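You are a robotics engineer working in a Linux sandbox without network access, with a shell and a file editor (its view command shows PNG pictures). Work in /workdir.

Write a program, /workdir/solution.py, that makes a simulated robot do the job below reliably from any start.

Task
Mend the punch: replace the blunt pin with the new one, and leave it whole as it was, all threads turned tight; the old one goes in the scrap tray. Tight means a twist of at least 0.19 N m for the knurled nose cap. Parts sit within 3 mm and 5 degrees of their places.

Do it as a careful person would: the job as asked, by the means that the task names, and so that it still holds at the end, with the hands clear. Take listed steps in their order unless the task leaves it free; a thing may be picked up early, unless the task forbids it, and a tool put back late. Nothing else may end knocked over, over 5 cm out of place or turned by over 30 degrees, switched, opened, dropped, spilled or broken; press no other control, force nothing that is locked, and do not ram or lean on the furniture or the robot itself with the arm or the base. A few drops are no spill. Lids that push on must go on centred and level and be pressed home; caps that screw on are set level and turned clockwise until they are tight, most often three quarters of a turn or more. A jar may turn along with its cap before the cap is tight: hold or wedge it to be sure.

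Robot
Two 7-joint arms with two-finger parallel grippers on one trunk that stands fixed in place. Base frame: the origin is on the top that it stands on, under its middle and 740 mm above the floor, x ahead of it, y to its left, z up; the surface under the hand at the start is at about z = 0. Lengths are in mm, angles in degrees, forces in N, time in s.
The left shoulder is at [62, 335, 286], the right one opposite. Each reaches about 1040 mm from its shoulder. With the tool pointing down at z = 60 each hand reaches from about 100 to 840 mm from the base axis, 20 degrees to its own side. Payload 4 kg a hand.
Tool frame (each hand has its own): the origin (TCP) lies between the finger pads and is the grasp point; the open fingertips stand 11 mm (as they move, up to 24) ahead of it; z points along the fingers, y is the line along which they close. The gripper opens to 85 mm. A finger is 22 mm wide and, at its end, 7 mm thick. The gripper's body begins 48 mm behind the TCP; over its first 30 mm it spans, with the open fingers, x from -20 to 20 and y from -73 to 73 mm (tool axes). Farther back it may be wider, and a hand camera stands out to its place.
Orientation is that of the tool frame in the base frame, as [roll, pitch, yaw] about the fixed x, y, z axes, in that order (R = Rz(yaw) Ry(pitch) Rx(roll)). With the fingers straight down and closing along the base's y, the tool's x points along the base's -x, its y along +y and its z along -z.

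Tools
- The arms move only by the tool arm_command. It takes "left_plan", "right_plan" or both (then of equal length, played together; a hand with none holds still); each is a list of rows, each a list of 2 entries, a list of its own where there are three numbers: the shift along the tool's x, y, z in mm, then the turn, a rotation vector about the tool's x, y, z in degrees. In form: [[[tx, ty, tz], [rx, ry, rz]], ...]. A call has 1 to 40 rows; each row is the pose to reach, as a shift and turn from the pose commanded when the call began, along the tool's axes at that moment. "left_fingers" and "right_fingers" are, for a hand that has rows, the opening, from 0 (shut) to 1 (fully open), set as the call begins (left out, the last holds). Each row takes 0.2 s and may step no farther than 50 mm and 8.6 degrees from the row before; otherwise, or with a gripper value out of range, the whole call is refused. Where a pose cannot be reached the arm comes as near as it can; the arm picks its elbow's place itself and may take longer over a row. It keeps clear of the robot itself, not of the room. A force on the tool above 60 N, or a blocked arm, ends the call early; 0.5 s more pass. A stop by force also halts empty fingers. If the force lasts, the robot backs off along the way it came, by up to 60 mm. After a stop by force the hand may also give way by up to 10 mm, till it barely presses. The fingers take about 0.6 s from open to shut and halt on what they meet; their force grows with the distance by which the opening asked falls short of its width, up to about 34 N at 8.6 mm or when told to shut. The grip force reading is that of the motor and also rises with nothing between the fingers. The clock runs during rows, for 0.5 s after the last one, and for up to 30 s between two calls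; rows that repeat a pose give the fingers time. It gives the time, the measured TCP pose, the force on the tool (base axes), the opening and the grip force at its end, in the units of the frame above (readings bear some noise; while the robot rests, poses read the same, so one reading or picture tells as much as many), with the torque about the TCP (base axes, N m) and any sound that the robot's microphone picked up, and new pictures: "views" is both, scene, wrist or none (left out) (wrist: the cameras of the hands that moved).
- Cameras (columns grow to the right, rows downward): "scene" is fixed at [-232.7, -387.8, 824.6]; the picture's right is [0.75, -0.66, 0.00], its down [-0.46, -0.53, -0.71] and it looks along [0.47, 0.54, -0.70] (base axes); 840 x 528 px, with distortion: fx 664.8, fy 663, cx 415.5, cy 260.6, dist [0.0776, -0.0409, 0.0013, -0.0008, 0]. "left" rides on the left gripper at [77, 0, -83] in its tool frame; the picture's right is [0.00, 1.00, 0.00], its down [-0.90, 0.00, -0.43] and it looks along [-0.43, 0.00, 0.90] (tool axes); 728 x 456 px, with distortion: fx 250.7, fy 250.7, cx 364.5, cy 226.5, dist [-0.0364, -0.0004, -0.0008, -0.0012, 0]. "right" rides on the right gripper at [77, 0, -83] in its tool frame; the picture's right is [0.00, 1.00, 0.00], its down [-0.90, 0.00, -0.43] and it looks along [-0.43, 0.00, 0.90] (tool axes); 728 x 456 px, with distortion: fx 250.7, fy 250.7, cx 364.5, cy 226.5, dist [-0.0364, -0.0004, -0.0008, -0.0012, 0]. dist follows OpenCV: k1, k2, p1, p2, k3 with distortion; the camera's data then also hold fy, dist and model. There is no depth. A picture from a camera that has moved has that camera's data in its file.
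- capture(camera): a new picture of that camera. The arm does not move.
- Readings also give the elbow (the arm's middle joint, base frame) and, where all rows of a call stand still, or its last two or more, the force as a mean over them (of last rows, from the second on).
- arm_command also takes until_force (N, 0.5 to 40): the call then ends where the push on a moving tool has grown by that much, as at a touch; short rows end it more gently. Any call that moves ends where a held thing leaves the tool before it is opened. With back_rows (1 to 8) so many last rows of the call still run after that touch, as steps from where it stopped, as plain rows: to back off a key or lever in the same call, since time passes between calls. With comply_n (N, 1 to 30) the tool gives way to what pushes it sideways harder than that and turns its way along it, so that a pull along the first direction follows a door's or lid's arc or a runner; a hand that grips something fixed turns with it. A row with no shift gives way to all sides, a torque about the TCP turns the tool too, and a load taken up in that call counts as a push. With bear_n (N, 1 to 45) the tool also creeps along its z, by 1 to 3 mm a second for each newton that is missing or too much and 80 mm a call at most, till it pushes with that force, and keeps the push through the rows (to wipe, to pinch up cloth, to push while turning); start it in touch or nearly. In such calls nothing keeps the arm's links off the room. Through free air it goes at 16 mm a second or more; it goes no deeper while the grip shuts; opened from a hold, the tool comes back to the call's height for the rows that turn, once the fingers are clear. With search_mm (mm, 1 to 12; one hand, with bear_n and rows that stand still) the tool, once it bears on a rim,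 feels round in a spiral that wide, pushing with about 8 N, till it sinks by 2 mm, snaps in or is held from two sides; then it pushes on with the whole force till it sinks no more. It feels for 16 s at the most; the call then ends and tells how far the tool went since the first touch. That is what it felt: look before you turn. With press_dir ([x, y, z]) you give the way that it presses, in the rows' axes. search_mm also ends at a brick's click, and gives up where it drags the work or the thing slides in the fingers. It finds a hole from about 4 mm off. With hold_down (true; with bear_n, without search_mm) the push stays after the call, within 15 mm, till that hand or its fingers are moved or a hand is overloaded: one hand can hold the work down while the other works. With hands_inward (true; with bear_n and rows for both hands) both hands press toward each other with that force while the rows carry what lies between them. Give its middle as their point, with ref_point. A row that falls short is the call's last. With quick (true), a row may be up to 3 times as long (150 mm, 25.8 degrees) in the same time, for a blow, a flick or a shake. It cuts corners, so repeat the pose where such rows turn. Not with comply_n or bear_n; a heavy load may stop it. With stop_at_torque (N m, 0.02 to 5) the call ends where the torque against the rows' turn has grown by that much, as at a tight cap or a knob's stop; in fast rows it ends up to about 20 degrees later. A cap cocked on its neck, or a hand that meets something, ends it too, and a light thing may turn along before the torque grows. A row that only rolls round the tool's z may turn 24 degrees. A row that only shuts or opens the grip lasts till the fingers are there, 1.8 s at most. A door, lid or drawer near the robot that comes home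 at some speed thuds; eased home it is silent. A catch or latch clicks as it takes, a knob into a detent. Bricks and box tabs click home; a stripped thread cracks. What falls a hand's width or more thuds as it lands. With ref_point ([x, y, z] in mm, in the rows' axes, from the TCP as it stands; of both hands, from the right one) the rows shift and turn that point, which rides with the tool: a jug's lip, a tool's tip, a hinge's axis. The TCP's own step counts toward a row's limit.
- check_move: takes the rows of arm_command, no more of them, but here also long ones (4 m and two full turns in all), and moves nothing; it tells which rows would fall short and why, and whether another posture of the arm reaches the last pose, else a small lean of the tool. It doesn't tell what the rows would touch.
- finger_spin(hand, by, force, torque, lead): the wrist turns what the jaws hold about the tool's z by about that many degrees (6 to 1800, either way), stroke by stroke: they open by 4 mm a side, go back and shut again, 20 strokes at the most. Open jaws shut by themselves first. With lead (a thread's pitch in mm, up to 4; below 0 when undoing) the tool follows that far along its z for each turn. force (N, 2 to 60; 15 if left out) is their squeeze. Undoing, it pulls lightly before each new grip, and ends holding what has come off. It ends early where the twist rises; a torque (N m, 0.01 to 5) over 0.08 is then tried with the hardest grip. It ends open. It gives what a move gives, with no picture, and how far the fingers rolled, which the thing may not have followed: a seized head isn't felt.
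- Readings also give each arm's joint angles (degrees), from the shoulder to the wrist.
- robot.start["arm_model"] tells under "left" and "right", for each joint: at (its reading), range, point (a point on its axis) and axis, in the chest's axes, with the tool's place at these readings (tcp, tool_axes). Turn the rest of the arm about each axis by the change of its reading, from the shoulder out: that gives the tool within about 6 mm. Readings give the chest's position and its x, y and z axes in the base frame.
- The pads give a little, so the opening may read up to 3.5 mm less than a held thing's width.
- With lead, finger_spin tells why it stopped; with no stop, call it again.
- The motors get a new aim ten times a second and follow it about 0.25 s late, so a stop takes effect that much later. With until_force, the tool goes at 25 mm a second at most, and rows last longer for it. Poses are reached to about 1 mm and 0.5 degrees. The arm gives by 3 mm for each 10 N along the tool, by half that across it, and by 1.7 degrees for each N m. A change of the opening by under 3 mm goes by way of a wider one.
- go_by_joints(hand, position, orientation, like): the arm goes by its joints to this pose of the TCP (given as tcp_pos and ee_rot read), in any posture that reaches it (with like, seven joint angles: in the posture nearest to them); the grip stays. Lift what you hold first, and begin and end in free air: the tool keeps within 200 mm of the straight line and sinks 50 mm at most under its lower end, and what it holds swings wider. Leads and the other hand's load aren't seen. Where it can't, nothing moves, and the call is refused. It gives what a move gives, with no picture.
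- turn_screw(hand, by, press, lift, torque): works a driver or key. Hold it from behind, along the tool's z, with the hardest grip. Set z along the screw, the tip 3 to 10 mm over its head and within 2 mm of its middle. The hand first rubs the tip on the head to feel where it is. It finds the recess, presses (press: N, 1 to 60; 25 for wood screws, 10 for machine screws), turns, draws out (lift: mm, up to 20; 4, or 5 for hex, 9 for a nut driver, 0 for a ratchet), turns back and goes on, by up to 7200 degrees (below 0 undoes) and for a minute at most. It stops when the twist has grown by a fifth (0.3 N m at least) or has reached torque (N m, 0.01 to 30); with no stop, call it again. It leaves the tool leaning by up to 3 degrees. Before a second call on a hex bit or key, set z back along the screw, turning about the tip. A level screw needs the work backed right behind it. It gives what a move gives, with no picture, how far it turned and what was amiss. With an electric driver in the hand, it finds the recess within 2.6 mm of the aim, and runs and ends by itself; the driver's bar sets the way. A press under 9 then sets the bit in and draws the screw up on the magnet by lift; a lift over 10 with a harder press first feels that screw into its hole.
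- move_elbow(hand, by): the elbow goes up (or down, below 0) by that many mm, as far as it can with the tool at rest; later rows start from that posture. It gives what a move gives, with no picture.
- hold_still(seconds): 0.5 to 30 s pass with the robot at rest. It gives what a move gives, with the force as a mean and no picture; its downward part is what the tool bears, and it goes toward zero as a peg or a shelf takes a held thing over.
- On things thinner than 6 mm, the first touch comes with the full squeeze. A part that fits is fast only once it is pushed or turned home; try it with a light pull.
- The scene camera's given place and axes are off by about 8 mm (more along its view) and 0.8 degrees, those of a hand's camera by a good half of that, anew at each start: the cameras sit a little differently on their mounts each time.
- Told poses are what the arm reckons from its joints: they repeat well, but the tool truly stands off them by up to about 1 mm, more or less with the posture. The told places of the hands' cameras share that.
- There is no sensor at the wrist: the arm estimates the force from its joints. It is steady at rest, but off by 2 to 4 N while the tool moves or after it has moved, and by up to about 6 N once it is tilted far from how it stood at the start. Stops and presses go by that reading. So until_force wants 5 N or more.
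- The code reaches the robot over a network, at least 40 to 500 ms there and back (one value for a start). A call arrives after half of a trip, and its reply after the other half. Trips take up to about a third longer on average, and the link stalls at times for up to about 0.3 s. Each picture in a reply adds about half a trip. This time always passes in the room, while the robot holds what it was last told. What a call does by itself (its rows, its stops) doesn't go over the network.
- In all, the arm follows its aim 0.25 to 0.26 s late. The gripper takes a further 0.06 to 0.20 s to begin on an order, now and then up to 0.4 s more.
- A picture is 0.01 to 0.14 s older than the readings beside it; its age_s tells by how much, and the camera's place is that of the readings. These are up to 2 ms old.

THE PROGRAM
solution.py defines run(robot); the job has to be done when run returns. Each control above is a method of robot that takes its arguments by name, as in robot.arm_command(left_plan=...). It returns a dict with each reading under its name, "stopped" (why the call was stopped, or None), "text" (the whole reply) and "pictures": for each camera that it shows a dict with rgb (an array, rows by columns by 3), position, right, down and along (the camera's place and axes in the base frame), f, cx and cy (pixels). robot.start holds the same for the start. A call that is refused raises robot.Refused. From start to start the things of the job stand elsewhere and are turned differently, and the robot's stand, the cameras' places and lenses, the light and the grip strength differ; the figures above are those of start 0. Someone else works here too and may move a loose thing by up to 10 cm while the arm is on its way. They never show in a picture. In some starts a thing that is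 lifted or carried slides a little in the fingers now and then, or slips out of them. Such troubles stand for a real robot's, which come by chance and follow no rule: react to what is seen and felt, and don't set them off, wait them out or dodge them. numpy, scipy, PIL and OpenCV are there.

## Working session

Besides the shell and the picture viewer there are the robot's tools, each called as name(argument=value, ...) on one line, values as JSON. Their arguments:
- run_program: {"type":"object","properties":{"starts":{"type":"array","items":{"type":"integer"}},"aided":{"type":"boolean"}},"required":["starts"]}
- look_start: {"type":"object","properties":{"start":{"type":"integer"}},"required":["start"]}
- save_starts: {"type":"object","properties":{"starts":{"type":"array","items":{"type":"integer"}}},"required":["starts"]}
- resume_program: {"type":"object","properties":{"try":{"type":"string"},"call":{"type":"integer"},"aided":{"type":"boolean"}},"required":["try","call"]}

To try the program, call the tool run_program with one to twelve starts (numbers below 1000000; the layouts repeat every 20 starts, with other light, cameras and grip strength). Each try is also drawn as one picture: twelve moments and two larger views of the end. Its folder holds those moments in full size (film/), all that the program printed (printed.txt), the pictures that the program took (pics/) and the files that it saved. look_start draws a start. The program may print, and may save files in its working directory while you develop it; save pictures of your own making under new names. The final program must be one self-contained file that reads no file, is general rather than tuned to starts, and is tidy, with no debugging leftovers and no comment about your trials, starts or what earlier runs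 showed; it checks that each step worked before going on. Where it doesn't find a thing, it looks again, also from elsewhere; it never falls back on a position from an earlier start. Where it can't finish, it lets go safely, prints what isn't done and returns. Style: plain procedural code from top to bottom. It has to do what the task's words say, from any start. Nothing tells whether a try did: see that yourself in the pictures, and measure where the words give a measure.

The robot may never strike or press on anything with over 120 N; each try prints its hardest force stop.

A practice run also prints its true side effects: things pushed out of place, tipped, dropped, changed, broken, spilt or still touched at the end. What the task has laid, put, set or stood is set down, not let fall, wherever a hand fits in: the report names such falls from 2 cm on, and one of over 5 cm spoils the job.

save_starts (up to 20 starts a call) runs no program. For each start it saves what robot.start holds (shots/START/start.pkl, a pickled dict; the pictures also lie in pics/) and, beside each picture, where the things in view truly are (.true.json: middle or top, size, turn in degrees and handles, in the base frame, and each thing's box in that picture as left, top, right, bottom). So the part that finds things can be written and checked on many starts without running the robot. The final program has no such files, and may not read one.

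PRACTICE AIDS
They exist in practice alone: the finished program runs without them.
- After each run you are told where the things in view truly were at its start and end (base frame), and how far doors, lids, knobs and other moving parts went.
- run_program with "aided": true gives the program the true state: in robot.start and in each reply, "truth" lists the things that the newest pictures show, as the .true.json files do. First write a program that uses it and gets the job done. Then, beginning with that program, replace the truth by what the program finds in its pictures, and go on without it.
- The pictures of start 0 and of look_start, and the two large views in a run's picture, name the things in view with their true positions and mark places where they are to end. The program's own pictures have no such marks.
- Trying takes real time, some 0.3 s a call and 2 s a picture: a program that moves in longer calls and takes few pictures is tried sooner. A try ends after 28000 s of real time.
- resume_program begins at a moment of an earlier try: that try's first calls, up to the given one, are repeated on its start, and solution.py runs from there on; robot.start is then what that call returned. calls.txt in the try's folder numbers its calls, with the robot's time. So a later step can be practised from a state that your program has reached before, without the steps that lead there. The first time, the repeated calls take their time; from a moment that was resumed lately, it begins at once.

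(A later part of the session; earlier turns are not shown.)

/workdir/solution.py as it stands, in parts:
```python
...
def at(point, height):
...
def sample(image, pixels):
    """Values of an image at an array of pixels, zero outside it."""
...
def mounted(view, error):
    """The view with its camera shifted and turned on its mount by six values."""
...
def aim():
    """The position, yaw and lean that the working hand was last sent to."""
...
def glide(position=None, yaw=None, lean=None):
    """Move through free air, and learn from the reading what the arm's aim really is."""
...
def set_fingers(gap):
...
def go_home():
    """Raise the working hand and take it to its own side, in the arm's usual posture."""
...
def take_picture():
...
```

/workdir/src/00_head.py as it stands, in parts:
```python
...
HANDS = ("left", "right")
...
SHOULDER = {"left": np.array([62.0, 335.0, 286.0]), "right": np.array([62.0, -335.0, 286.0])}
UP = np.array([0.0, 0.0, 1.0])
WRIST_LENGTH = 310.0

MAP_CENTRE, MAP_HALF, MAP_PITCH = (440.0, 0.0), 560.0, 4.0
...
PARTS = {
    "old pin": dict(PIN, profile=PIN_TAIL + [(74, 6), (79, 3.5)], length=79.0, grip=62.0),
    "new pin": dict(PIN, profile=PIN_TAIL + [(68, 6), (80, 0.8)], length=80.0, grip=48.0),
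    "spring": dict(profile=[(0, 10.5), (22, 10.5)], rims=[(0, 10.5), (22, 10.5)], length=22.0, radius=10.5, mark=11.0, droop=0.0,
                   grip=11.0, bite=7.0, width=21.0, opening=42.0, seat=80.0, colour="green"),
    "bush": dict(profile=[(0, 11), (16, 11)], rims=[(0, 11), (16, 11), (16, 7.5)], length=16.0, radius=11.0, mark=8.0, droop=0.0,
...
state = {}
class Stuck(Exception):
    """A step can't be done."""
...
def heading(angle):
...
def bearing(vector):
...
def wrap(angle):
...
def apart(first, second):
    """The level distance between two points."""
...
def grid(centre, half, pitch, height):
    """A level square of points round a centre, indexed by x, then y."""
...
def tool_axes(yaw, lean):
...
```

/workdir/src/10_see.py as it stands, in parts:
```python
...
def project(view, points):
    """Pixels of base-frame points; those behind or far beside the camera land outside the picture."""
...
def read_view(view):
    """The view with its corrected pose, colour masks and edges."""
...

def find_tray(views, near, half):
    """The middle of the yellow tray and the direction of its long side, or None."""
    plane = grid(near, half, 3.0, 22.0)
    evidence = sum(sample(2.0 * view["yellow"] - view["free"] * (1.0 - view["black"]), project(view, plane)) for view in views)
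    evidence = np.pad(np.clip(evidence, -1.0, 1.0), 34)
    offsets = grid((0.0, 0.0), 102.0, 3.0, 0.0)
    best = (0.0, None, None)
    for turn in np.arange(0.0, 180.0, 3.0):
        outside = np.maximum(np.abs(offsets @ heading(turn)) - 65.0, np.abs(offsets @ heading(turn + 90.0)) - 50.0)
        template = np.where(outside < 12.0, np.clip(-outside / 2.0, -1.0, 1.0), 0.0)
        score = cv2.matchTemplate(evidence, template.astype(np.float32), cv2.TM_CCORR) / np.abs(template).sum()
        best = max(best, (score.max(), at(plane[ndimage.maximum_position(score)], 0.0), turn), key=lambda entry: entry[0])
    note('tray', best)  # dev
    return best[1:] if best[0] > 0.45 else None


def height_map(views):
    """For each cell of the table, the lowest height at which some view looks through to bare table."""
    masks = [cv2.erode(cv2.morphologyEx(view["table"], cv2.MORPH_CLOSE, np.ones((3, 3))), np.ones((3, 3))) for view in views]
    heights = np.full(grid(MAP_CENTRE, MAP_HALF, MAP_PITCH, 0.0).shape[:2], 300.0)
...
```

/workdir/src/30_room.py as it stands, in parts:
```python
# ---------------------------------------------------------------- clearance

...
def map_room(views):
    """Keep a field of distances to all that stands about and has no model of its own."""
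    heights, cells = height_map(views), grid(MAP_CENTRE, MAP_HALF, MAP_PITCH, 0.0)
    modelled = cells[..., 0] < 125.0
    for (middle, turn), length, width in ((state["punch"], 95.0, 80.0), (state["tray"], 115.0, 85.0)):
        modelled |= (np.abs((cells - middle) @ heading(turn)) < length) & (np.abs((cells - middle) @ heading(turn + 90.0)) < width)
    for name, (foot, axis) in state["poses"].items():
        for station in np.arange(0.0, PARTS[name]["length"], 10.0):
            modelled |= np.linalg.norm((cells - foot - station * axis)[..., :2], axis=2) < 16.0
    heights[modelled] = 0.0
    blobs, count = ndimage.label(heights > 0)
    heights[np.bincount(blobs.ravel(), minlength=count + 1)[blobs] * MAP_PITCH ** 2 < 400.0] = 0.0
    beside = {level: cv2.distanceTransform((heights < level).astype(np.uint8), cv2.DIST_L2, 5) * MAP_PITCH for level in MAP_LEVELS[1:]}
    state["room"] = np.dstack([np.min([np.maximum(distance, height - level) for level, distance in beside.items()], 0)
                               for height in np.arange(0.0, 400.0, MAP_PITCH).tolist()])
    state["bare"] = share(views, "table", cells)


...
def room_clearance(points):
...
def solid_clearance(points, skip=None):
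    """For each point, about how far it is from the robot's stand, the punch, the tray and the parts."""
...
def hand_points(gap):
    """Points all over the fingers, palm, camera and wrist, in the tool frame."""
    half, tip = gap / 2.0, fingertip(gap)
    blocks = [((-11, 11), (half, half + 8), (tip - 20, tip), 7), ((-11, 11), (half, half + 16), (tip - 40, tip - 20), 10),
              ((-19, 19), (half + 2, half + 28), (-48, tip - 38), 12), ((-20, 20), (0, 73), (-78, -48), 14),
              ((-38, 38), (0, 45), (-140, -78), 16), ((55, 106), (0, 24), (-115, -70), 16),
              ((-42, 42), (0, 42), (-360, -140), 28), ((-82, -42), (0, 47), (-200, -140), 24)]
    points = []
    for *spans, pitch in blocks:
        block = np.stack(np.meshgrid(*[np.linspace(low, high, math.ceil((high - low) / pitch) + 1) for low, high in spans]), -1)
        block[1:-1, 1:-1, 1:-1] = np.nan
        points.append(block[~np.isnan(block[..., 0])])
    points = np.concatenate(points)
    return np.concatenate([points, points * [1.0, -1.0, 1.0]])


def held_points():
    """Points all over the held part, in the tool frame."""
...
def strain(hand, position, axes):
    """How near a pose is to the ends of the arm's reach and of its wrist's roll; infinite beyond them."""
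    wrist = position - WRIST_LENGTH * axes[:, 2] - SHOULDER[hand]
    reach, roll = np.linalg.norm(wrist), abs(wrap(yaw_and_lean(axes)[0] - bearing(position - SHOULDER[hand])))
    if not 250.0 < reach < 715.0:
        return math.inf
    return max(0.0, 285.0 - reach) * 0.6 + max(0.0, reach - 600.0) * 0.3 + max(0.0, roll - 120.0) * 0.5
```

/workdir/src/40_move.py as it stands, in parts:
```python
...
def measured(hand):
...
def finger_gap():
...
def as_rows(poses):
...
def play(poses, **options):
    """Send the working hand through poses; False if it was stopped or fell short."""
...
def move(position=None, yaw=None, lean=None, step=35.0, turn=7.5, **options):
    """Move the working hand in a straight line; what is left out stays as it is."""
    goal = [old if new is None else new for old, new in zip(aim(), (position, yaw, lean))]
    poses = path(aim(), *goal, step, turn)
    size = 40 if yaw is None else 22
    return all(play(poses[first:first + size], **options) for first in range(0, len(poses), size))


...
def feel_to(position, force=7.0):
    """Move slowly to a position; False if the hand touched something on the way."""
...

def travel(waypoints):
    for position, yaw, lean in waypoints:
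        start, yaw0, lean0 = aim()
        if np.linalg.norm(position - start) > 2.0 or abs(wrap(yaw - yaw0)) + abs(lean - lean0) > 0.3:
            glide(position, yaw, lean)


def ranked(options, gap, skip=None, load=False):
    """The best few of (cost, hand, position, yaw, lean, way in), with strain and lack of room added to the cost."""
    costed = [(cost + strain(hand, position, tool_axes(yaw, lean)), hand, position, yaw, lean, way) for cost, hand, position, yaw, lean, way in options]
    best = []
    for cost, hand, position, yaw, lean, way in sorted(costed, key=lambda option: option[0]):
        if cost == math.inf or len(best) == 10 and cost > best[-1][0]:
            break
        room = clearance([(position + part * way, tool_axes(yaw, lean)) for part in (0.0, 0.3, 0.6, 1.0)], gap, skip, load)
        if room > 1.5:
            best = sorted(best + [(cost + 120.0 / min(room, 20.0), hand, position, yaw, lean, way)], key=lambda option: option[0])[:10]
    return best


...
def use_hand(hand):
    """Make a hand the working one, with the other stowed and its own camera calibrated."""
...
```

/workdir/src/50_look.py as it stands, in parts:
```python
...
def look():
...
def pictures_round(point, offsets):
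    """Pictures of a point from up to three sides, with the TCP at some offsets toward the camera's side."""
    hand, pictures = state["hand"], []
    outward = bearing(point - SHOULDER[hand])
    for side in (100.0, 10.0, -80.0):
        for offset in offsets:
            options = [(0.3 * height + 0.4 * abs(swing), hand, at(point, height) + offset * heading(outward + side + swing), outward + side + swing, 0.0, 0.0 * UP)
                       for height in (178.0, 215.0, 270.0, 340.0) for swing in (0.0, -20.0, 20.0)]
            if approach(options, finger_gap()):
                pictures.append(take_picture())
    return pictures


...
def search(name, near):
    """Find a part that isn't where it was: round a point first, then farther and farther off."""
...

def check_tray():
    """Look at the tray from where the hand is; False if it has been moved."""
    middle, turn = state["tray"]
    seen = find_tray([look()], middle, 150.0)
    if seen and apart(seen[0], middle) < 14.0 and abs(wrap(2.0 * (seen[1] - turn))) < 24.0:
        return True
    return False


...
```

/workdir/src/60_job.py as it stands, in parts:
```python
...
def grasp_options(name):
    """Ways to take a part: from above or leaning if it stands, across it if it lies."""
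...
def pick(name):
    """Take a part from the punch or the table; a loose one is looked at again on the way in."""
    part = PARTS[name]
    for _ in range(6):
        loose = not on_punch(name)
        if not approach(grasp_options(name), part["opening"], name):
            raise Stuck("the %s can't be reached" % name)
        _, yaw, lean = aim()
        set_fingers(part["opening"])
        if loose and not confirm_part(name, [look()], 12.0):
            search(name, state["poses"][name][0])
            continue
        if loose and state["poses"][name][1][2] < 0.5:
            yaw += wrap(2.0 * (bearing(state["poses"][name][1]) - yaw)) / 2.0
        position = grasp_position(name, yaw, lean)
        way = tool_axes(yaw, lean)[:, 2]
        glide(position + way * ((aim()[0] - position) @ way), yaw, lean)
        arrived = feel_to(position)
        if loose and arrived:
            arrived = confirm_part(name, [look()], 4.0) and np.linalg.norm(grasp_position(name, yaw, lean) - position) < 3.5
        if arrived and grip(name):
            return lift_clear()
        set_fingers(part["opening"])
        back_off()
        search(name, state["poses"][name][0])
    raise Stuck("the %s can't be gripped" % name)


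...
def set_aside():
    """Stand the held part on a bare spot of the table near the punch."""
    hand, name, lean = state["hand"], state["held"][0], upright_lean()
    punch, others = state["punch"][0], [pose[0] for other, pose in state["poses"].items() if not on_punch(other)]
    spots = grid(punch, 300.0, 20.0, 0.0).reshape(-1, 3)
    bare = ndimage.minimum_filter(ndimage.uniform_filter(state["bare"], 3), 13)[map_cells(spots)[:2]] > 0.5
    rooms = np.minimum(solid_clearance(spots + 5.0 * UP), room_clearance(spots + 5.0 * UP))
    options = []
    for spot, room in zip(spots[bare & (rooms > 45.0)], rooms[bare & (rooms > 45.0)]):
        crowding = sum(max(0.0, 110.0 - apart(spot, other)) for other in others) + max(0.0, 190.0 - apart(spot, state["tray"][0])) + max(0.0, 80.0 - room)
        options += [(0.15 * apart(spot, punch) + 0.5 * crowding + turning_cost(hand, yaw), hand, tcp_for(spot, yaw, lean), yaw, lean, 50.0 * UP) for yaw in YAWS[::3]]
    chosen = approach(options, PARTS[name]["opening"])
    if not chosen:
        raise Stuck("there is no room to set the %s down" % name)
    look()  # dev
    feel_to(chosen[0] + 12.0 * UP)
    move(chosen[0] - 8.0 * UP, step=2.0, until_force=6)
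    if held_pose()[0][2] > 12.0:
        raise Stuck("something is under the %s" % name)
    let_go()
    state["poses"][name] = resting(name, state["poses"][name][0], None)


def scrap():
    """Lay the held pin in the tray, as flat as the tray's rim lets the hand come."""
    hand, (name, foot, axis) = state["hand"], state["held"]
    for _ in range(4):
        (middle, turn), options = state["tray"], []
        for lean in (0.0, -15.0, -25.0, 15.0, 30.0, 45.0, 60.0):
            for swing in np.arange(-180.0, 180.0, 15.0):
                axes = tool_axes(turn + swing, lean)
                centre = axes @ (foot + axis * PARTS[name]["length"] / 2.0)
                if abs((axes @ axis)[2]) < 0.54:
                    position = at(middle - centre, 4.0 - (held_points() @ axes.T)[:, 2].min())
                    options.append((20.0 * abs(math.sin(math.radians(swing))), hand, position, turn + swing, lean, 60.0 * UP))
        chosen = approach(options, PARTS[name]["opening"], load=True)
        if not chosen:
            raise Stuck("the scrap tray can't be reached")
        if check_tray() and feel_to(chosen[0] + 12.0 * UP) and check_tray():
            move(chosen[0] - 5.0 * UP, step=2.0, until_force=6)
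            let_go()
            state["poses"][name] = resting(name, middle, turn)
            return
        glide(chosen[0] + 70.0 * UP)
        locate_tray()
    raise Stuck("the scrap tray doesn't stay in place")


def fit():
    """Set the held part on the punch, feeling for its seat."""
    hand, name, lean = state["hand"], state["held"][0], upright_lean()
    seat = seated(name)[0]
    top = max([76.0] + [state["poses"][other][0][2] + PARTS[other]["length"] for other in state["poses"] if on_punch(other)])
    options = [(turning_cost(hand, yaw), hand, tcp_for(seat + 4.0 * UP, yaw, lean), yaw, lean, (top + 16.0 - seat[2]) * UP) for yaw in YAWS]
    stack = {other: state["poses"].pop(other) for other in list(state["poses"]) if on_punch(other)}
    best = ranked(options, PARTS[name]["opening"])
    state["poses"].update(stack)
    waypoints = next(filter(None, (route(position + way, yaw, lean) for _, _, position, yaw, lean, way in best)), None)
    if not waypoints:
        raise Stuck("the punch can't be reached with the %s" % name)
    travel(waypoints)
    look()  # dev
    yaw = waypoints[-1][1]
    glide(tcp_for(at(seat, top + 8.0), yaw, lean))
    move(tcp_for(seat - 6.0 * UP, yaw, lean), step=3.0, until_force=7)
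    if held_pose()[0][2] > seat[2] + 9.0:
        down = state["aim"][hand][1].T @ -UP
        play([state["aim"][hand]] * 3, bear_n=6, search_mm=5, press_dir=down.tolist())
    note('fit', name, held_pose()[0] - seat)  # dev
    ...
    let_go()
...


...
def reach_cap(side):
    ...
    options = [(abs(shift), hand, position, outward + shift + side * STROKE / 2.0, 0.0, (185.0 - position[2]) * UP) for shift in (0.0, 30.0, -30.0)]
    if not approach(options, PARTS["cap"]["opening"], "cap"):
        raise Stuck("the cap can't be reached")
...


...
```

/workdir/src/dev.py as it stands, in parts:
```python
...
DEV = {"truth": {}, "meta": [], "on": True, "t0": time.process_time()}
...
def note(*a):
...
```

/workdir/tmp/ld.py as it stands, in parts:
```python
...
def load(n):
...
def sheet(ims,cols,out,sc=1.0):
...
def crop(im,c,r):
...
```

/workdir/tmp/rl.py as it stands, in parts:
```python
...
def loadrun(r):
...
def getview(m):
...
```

View /workdir/tmp/m0.png

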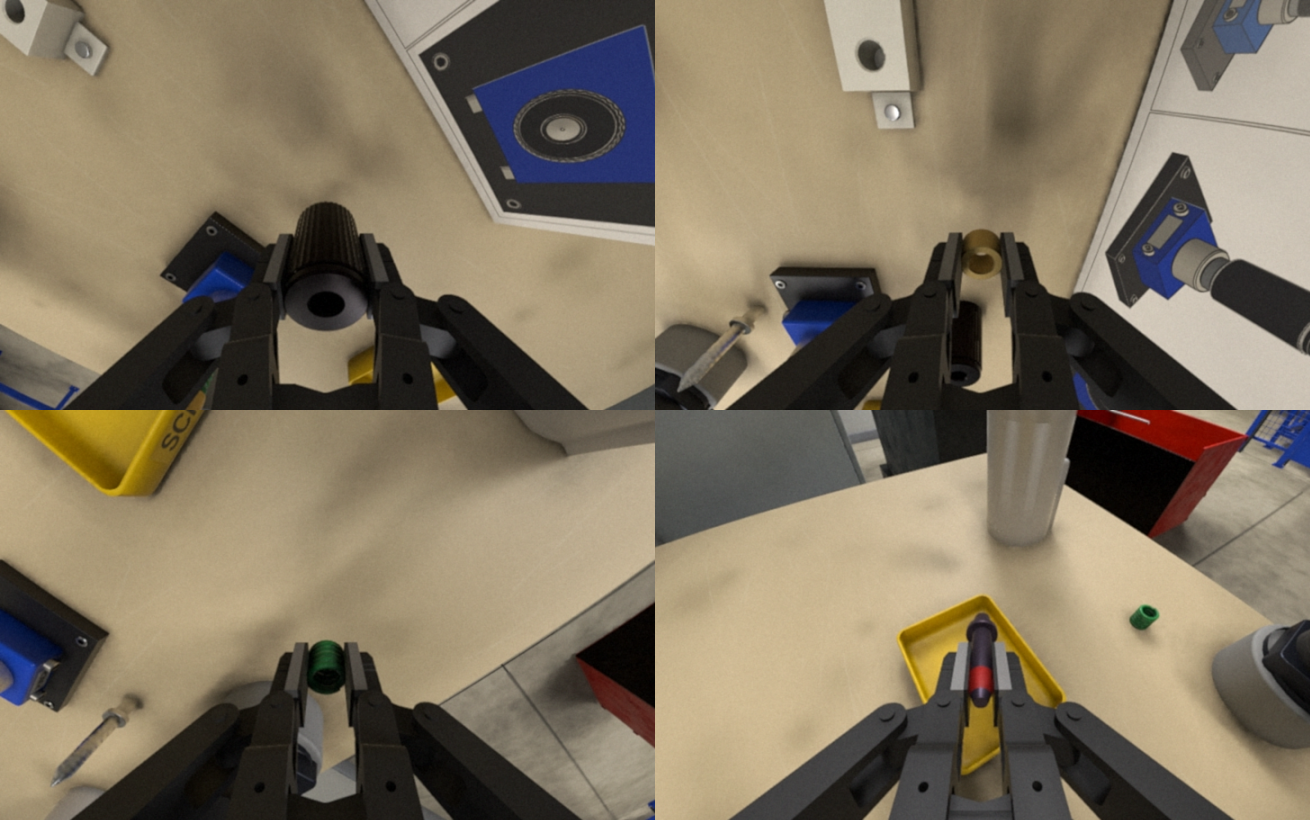

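```bash
cd /workdir && cat > tmp/a.py <<'EOF'
from rl import *
ims=[]
for n in range(20):
    s=pickle.load(open('shots/%d/start.pkl'%n,'rb')); state['reply']=s
    p=s['pictures']['scene']; v=dict(p); v['axes']=np.column_stack([p['right'],p['down'],p['along']])
    for h in HANDS:
        pos,ax=measured(h); c=project(v,pos+ax@[0,0,-110]); look=pos-v['position']; look/=np.linalg.norm(look)
        if 90<c[0]<750 and 90<c[1]<440: ims.append((abs(look@ax[:,1]),n,h,v,pos,ax,c))
ims.sort(key=lambda e:-e[0]); out=[]
for q,n,h,v,pos,ax,c in ims[:6]:
    im=cv2.resize(v['rgb'],None,fx=2.4,fy=2.4,interpolation=cv2.INTER_CUBIC)
    for (x0,x1),(y0,y1),(z0,z1),col in [((55,106),(-24,24),(-115,-70),(0,255,0)),((-82,-42),(-47,47),(-200,-140),(255,0,0)),((-38,38),(-45,45),(-140,-78),(0,255,255))]:
        P=np.array([[x,y,z] for x in(x0,x1) for y in(y0,y1) for z in(z0,z1)],float); px=(project(v,pos+P@ax.T)*2.4).astype(int)
        for i in range(8):
            for b in(1,2,4):
                if i&b: cv2.line(im,tuple(px[i].tolist()),tuple(px[i-b].tolist()),col,1)
    out.append(crop(im,c*2.4,220)); print(q,n,h)
sheet(out,3,'tmp/m0.png',1.0)
EOF
python tmp/a.py
```

```text
0.7477598352592432 14 left
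0.6979985992083884 14 right
0.6502678712322596 15 left
0.6003058046068376 1 left
0.5355572080900531 15 right
0.5215691043956637 3 left
```

View /workdir/tmp/m0.png

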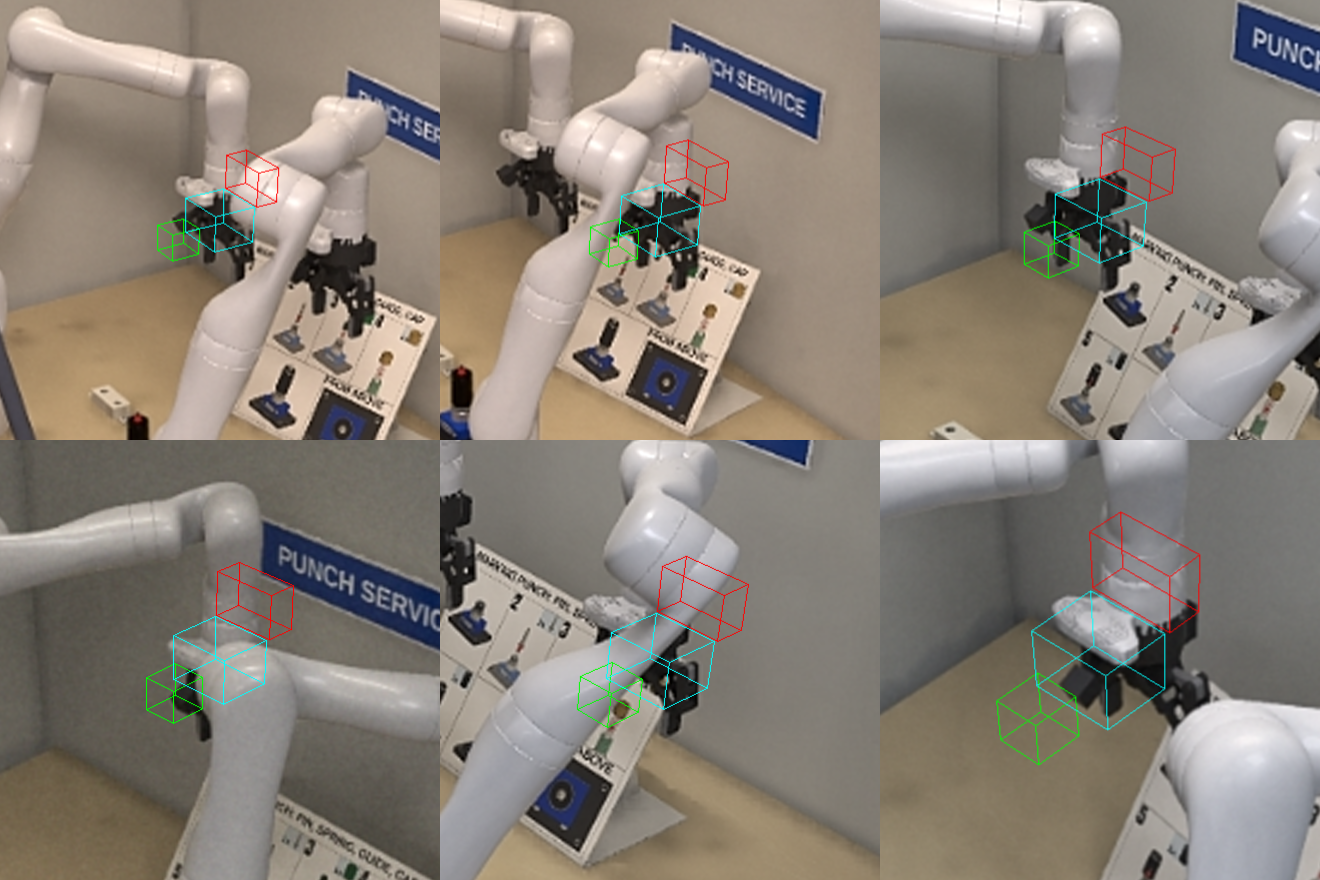

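```bash
cd /workdir && cp solution.py tmp/full.py && cat >> solution.py <<'EOF'
def run(robot):
    state.clear()
    state.update(robot=robot, reply=robot.start, hand="left", held=None, pictures=[], poses={}, hue={}, mount={})
    state.update({"aim": {hand: measured(hand) for hand in HANDS}, "punch by": {}})
    for hand in HANDS:
        state["hand"] = hand; glide(at(aim()[0], max(aim()[0][2], 350.0)))
    for hand in HANDS:
        state["hand"] = hand; go_home()
    state["hand"]="left"; glide(np.array([420,200,330.]),0,0); set_fingers(34)
    state["hand"]="right"; glide(np.array([420,-60,400.]),0,0); glide(None,90,0); glide(None,90,70)
    P=[]
    for k,(yaw,gap) in enumerate(((0,34),(90,34),(90,85),(90,12))):
        state["hand"]="left"; glide(None,yaw,0); set_fingers(gap)
        state["hand"]="right"; v=take_picture(); P.append((v,measured("left"),gap))
    pickle.dump(P,open('side.pkl','wb'))
    state["hand"]="left"
    r=robot.move_elbow(hand="left",by=-100); print(r['text'][:60],r['left_elbow'],r['left_tcp_pos'],r['clock'],[l for l in r['text'].split('\n') if not l.startswith(('left_','right_','chest'))])
    r=robot.move_elbow(hand="left",by=300); print(r['left_elbow'],r['left_tcp_pos'],r['clock'],r['left_joint angles'],[l for l in r['text'].split('\n') if not l.startswith(('left_','right_','chest'))])
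    r=robot.move_elbow(hand="left",by=100); print(r['left_elbow'],r['left_tcp_pos'],r['clock'],r['left_joint angles'],[l for l in r['text'].split('\n') if not l.startswith(('left_','right_','chest'))])
EOF
```

```text
(no output)
```

run_program(starts=[2], aided=true)

```text
start 2: the program ran to its end; ended at 52 s after 24 calls; force stops 0; side effects: none; picture: runs/017_start2/film.png
truly, at the start (base frame, mm): new pin middle [256.0, 208.0, 40.0], turned 126.0 degrees; knurled nose cap middle [203.0, -20.0, 94.0], turned -90.0 degrees; blunt pin middle [203.0, -20.0, 97.0], turned -90.0 degrees; scrap tray top [228.0, -260.0, 4.0], turned -90.0 degrees; marking punch leaflet middle [617.0, 113.0, 133.0], turned -85.0 degrees; scrap tray middle [228.0, -260.0, 14.0], turned -90.0 degrees
truly, at the end (base frame, mm): new pin middle [256.0, 208.0, 40.0], turned 126.0 degrees; knurled nose cap middle [203.0, -20.0, 94.0], turned -90.0 degrees; blunt pin middle [203.0, -20.0, 97.0], turned -90.0 degrees; scrap tray top [228.0, -260.0, 4.0], turned -90.0 degrees; marking punch leaflet middle [617.0, 113.0, 133.0], turned -85.0 degrees
clock: 48.1
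left_tcp_pos: [420.0, 200.5, 329.4]
left_ee_rot: [141.1, 60.2, 599.0] [420.0, 200.5, 329.4] 48.1 ['clock: 48.1']
[112.8, 238.0, 693.0] [420.1, 200.9, 329.8] 50.6 [64.8, 13.8, 57.7, 92.4, -11.7, 80.4, -95.8] ['clock: 50.6', 'left hand out of reach, approached as far as the arm can: row 1']
[119.9, 274.0, 698.9] [420.2, 200.8, 329.7] 52.4 [47.6, 10.8, 34.4, 91.9, -6.1, 79.3, -102.6] ['clock: 52.4', 'left hand out of reach, approached as far as the arm can: row 1']
```

```bash
cd /workdir && cp tmp/full.py solution.py && cat > tmp/a.py <<'EOF'
from rl import *
P=pickle.load(open('runs/017_start2/side.pkl','rb')); out=[]
for k,(v,(pos,ax),gap) in enumerate(P[:3]):
    v=mounted(v,np.zeros(6))
    a,b=np.meshgrid(np.arange(-130,130,0.5),np.arange(-330,50,0.5))
    pts=pos+a[...,None]*ax[:,0 if k==0 else 1]+b[...,None]*ax[:,2]
    im=(255*(sample(v['rgb'],project(v,pts))/255.)**0.6).astype(np.uint8)
    for x in range(-120,121,40): cv2.line(im,(260+2*x,0),(260+2*x,760),(0,255,0),1); cv2.putText(im,str(x),(262+2*x,750),0,0.4,(255,0,0))
    for z in range(-320,41,40): cv2.line(im,(0,660+2*z),(520,660+2*z),(0,255,0),1); cv2.putText(im,str(z),(2,658+2*z),0,0.4,(255,0,0))
    out.append(im); print(ax.T@(v['position']-pos))
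sheet(out,3,'tmp/m0.png',0.9)
EOF
python tmp/a.py
```

```text
[-1.43495862e-01  3.11697677e+02 -1.70156244e+02]
[-3.11902644e+02  7.28464467e-14 -1.70644632e+02]
[-3.11902644e+02  7.28464467e-14 -1.70644632e+02]
```

View /workdir/tmp/m0.png

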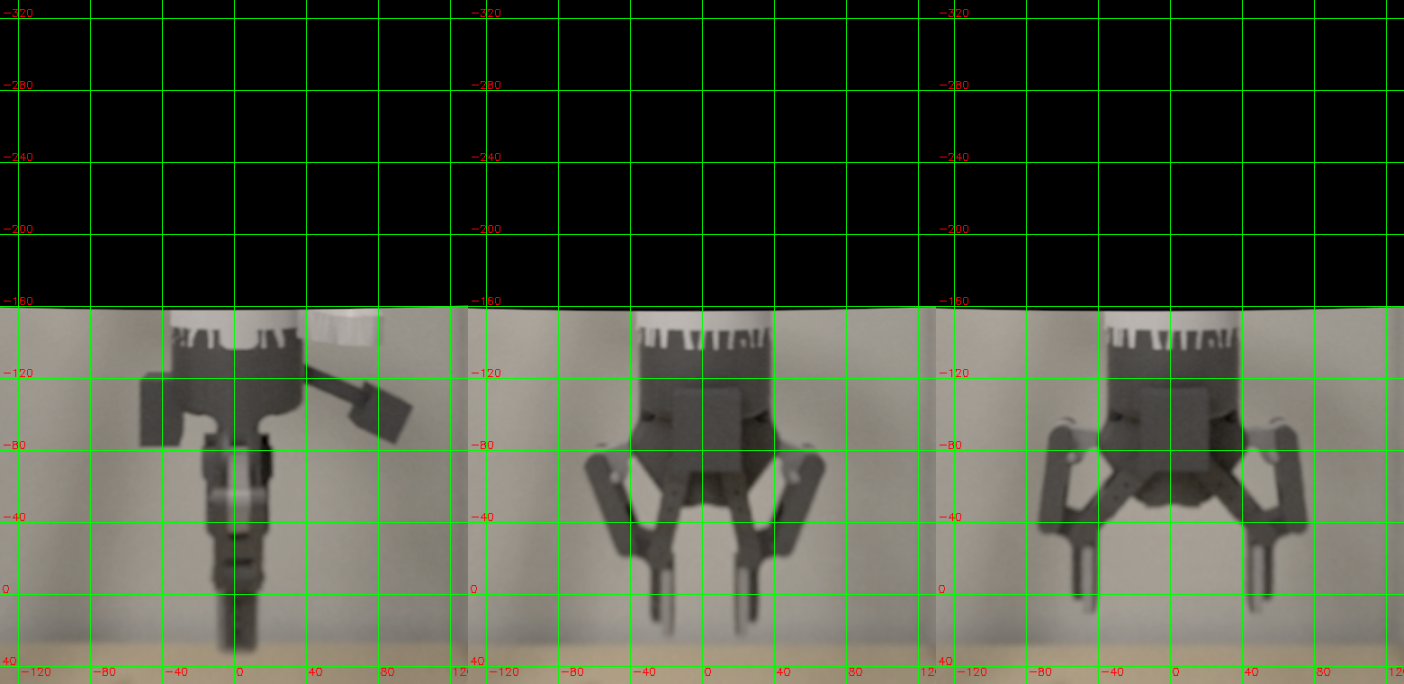

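```bash
cd /workdir && cat > tmp/ed.py <<'EOF'
import re
def sub(f,a,b,n=1):
    f='/workdir/src/'+f; s=open(f).read(); assert s.count(a)>=1,('missing',a[:60]); assert n==0 or s.count(a)==n,('count',s.count(a),a[:60]); open(f,'w').write(s.replace(a,b))
def func(f,name,new):
    f='/workdir/src/'+f; s=open(f).read()
    m=re.search(r'^(@[^\n]*\n)?def %s\(.*?(?=^\S|\Z)'%name,s,re.S|re.M) 
    i=s.index('def %s('%name); j=s.index('\n',i)
    k=re.search(r'^\S',s[j:],re.M); e=j+k.start() if k else len(s)
    open(f,'w').write(s[:i]+(new.strip('\n')+'\n\n\n' if new.strip() else '')+s[e:])
EOF
cat > tmp/a.py <<'EOF'
from ed import *
sub('30_room.py','''    blocks = [((-11, 11), (half, half + 8), (tip - 20, tip), 7), ((-11, 11), (half, half + 16), (tip - 40, tip - 20), 10),
              ((-19, 19), (half + 2, half + 28), (-48, tip - 38), 12), ((-20, 20), (0, 73), (-78, -48), 14),
              ((-38, 38), (0, 45), (-140, -78), 16), ((55, 106), (0, 24), (-115, -70), 16),
              ((-42, 42), (0, 42), (-360, -140), 28), ((-82, -42), (0, 47), (-200, -140), 24)]''',
'''    blocks = [((-11, 11), (half, half + 8), (tip - 10, tip), 8), ((-11, 11), (half, half + 14), (tip - 42, tip - 10), 11),
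              ((-19, 19), (half, half + 33), (-48, tip - 42), 13), ((-20, 20), (0, 60 + 0.36 * half), (-98, -48), 14),
              ((-56, -30), (0, 18), (-125, -80), 18), ((38, 102), (0, 15), (-126, -80), 16), ((38, 84), (0, 47), (-175, -136), 16),
              ((-38, 38), (0, 38), (-240, -98), 20), ((-50, 50), (0, 50), (-360, -240), 26)]''')
func('30_room.py','clearance','''
def clearance(hand, poses, gap, skip=None, load=False):
    """The least room round a hand and its forearm, and with load round what it holds, over some poses of the tool."""
    local = hand_points(round(gap))
    if load and state["held"]:
        local = np.concatenate([local, held_points()])
    points = np.concatenate([position + local @ axes.T for position, axes in poses])
    behind = np.tile(local[:, 2] < -30.0, len(poses))
    wrists = [position - WRIST_LENGTH * axes[:, 2] for position, axes in poses]
    forearm = np.concatenate([np.linspace(wrist, top_elbow(hand, wrist), 6) for wrist in wrists])
    return min(room_clearance(points).min(), solid_clearance(points, skip).min(), points[behind, 2].min(), room_clearance(forearm).min() - 60.0)


def top_elbow(hand, wrist):
    """Where the elbow is when it stands as high as it can for a place of the wrist."""
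    reach = np.linalg.norm(wrist - SHOULDER[hand])
    line = (wrist - SHOULDER[hand]) / reach
    along = min(UPPER_ARM, (UPPER_ARM ** 2 - FOREARM ** 2 + reach ** 2) / (2.0 * reach))
    upward = UP - line[2] * line
    return SHOULDER[hand] + along * line + math.sqrt(UPPER_ARM ** 2 - along ** 2) * upward / max(np.linalg.norm(upward), 1e-6)
''')
sub('00_head.py','WRIST_LENGTH = 310.0','UPPER_ARM, FOREARM, WRIST_LENGTH = 421.0, 314.0, 310.0')
sub('30_room.py','np.arange(0.0, 400.0, MAP_PITCH)','np.arange(0.0, 440.0, MAP_PITCH)')
sub('30_room.py','''    if not 250.0 < reach < 715.0:''','''    if not 250.0 < reach < 715.0:''')
func('40_move.py','path','''
def path(begin, end, step, turn):
    """Tool poses in even steps from one position, yaw and lean to another, turning the short way."""
    shift, spin, tip = end[0] - begin[0], wrap(end[1] - begin[1]), end[2] - begin[2]
    count = max(1, math.ceil(max(np.linalg.norm(shift) / step, math.hypot(spin, tip) / turn)))
    return [(begin[0] + part * shift, tool_axes(begin[1] + part * spin, begin[2] + part * tip)) for part in np.arange(1, count + 1) / count]
''')
sub('40_move.py','''    poses = path(aim(), *goal, step, turn)
    size = 40 if yaw is None else 22
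    return all(play(poses[first:first + size], **options) for first in range(0, len(poses), size))''','''    poses = path(aim(), goal, step, turn)
    return all(play(poses[first:first + 40], **options) for first in range(0, len(poses), 40))''')
func('40_move.py','route','''
def raise_elbow():
    """Bring the elbow back up if the arm has swung it down toward the table."""
    hand = state["hand"]
    position, axes = measured(hand)
    height = state["reply"][hand + "_elbow"][2]
    sag = top_elbow(hand, position - WRIST_LENGTH * axes[:, 2])[2] - height
    if sag > 45.0 and height < 600.0:
        state["reply"] = state["robot"].move_elbow(hand=hand, by=sag - 5.0)
        note('  elbow', sag, state["reply"][hand + "_elbow"], state["reply"][hand + "_joint angles"])  # dev


def in_reach(waypoints):
    """Whether the arm says that it can follow the working hand through some waypoints."""
    poses = [pose for begin, end in zip([aim()] + waypoints, waypoints) for pose in path(begin, end, 90.0, 25.0)]
    verdict = state["robot"].check_move(**{state["hand"] + "_plan": as_rows(poses[:39] + poses[-1:])})["text"]
    note('route', waypoints[-1], verdict[22:110]) if 'short' in verdict else None  # dev
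    return "short" not in verdict


def route(position, yaw, lean):
    """Waypoints up, across and down to a pose, at the lowest height that is clear and in reach; or None.

    The hand turns with no more than a slight lean, which keeps the wrist from flipping over.
    """
    hand, (start, yaw0, lean0) = state["hand"], aim()
    out0, out1 = bearing(start - SHOULDER[hand]), bearing(position - SHOULDER[hand])
    spin = wrap(yaw - out1) - wrap(yaw0 - out0) + wrap(out1 - out0)
    slight0, slight1 = (lean0, lean) if abs(spin) < 20.0 else np.clip([lean0, lean], -25.0, 25.0)
    for height in (0.0, 130.0, 160.0, 190.0, 220.0, 260.0, 300.0, 350.0, 400.0, 450.0):
        top, over = at(start, max(height, start[2])), at(position, max(height, position[2]))
        across = [(top + part * (over - top), yaw0 + part * spin, slight0 + part * (slight1 - slight0)) for part in np.linspace(0.0, 1.0, int(abs(spin) // 100.0) + 2)]
        waypoints = [(top, yaw0, lean0)] + across + [(over, yaw, lean)]
        poses = [pose for begin, end in zip(waypoints, waypoints[1:]) for pose in path(begin, end, 20.0, 12.0)]
        if all(strain(hand, *pose) < math.inf for pose in poses) and clearance(hand, poses, finger_gap(), load=True) > 14.0:
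            waypoints.append((position, yaw, lean))
            return waypoints if in_reach(waypoints) else None
    return None
''')
func('40_move.py','travel','''
def travel(waypoints):
    for position, yaw, lean in waypoints:
        start, yaw0, lean0 = aim()
        if np.linalg.norm(position - start) > 2.0 or abs(wrap(yaw - yaw0)) + abs(lean - lean0) > 1.0:
            glide(position, yaw, lean)
            raise_elbow()
''')
sub('40_move.py','room = clearance([(position','room = clearance(hand, [(position')
func('40_move.py','approach','''
def approach(best):
    """Travel to the way in of the first ranked option that can be reached; its position, yaw and lean, or None."""
    for hand in dict.fromkeys(option[1] for option in best):
        use_hand(hand)
        for afresh in (False, True):
            if afresh or abs(state["reply"][hand + "_joint angles"][4]) > 110.0 and not state["held"]:
                go_home()
            for cost, _, position, yaw, lean, way in (option for option in best if option[1] == hand):
                waypoints = route(position + way, yaw, lean)
                if waypoints:
                    note('approach', hand, cost, position, yaw, lean)  # dev
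                    travel(waypoints)
                    return position, yaw, lean
    return None
''')
sub('50_look.py','approach(options, finger_gap())','approach(ranked(options, finger_gap()))')
sub('60_job.py','approach(grasp_options(name), part["opening"], name)','approach(ranked(grasp_options(name), part["opening"], name))')
sub('60_job.py','approach(options, PARTS[name]["opening"])','approach(ranked(options, PARTS[name]["opening"]))')
sub('60_job.py','approach(options, PARTS[name]["opening"], load=True)','approach(ranked(options, PARTS[name]["opening"], load=True))')
sub('60_job.py','approach(options, PARTS["cap"]["opening"], "cap")','approach(ranked(options, PARTS["cap"]["opening"], "cap"))')
sub('60_job.py','''    waypoints = next(filter(None, (route(position + way, yaw, lean) for _, _, position, yaw, lean, way in best)), None)
    if not waypoints:
        raise Stuck("the punch can't be reached with the %s" % name)
    travel(waypoints)
    look()  # dev
    yaw = waypoints[-1][1]
''','''    chosen = approach(best)
    if not chosen:
        raise Stuck("the punch can't be reached with the %s" % name)
    look()  # dev
    yaw = chosen[1]
''')
sub('60_job.py','turn + swing, lean, 60.0 * UP))','turn + swing, lean, 25.0 * UP - 60.0 * axes[:, 2]))')
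sub('60_job.py','''        if check_tray() and feel_to(chosen[0] + 12.0 * UP) and check_tray():''','''        start = aim()[0]
        if check_tray() and feel_to(chosen[0] + 10.0 * UP) and check_tray():''')
sub('60_job.py','glide(chosen[0] + 70.0 * UP)','glide(start)')
sub('60_job.py','''        crowding = sum(max(0.0, 110.0 - apart(spot, other)) for other in others) + max(0.0, 190.0 - apart(spot, state["tray"][0])) + max(0.0, 80.0 - room)''',
'''        crowding = sum(max(0.0, 90.0 - apart(spot, other)) for other in others) + max(0.0, 170.0 - apart(spot, state["tray"][0]))
        crowding += max(0.0, 70.0 - room) + max(0.0, 170.0 - spot[0])''')
func('10_see.py','find_tray','''
def find_tray(views, near, half):
    """The middle of the yellow tray and the direction of its long side, or None."""
    plane = grid(near, half + 102.0, 3.0, 25.0)
    pixels = [project(view, plane) for view in views]
    yellow = sum(sample(view["yellow"], place) for view, place in zip(views, pixels))
    seen = sum(sample(view["free"] * (1.0 - view["black"]), place) for view, place in zip(views, pixels))
    evidence, known = (2.0 * yellow - seen) / np.maximum(seen, 1.0), np.minimum(seen, 1.0)
    offsets = grid((0.0, 0.0), 102.0, 3.0, 0.0)
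    best = (0.0, None, None)
    for turn in np.arange(0.0, 180.0, 3.0):
        outside = np.maximum(np.abs(offsets @ heading(turn)) - 65.0, np.abs(offsets @ heading(turn + 90.0)) - 50.0)
        template = np.where(outside < 14.0, np.clip(-outside / 2.0, -1.0, 1.0), 0.0).astype(np.float32)
        weight = np.maximum(cv2.matchTemplate(known, np.abs(template), cv2.TM_CCORR), 0.3 * np.abs(template).sum())
        score = cv2.matchTemplate(evidence, template, cv2.TM_CCORR) / weight
        best = max(best, (score.max(), at(plane[34:, 34:][ndimage.maximum_position(score)], 0.0), turn), key=lambda entry: entry[0])
    note('tray', best)  # dev
    return best[1:] if best[0] > 0.55 else None
''')
func('50_look.py','check_tray','''
def check_tray():
    """Look at the tray from where the hand is; False if it has been moved."""
    middle, turn = state["tray"]
    seen = find_tray([look()], middle, 45.0)
    return bool(seen) and apart(seen[0], middle) < 16.0 and abs(wrap(2.0 * (seen[1] - turn))) < 30.0
''')
EOF
python tmp/a.py && python build.py && cat > tmp/a.py <<'EOF'
from rl import *
DEV['echo']=True
for r in('016_start20','016_start23'):
    M=loadrun(r); V=[getview(m) for m in M]
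    state.update(M[-1]['st']); V=[read_view(v) for v in V]
    T=np.array(M[1]['truth']['scrap tray']['centre'],float); print(T)
    find_tray(V[:10],MAP_CENTRE,MAP_HALF); find_tray([v for v in V[:16] if v['hand']=='left'],T,60)
    for v in V[19:24]: find_tray([v],T,45)
EOF
python tmp/a.py
```

```text
1259 linesTraceback (most recent call last):
  File "/workdir/tmp/a.py", line 4, in <module>
    M=loadrun(r); V=[getview(m) for m in M]
                     ~~~~~~~^^^
  File "/workdir/tmp/rl.py", line 13, in getview
    state.update(m['st']); v=dict(m); v['rgb']=cv2.imread(m['file'])[:,:,::-1].copy(); return read_view(v)
                                                                                              ~~~~~~~~~^^^
  File "<string>", line 188, in read_view
KeyError: 'left'
```

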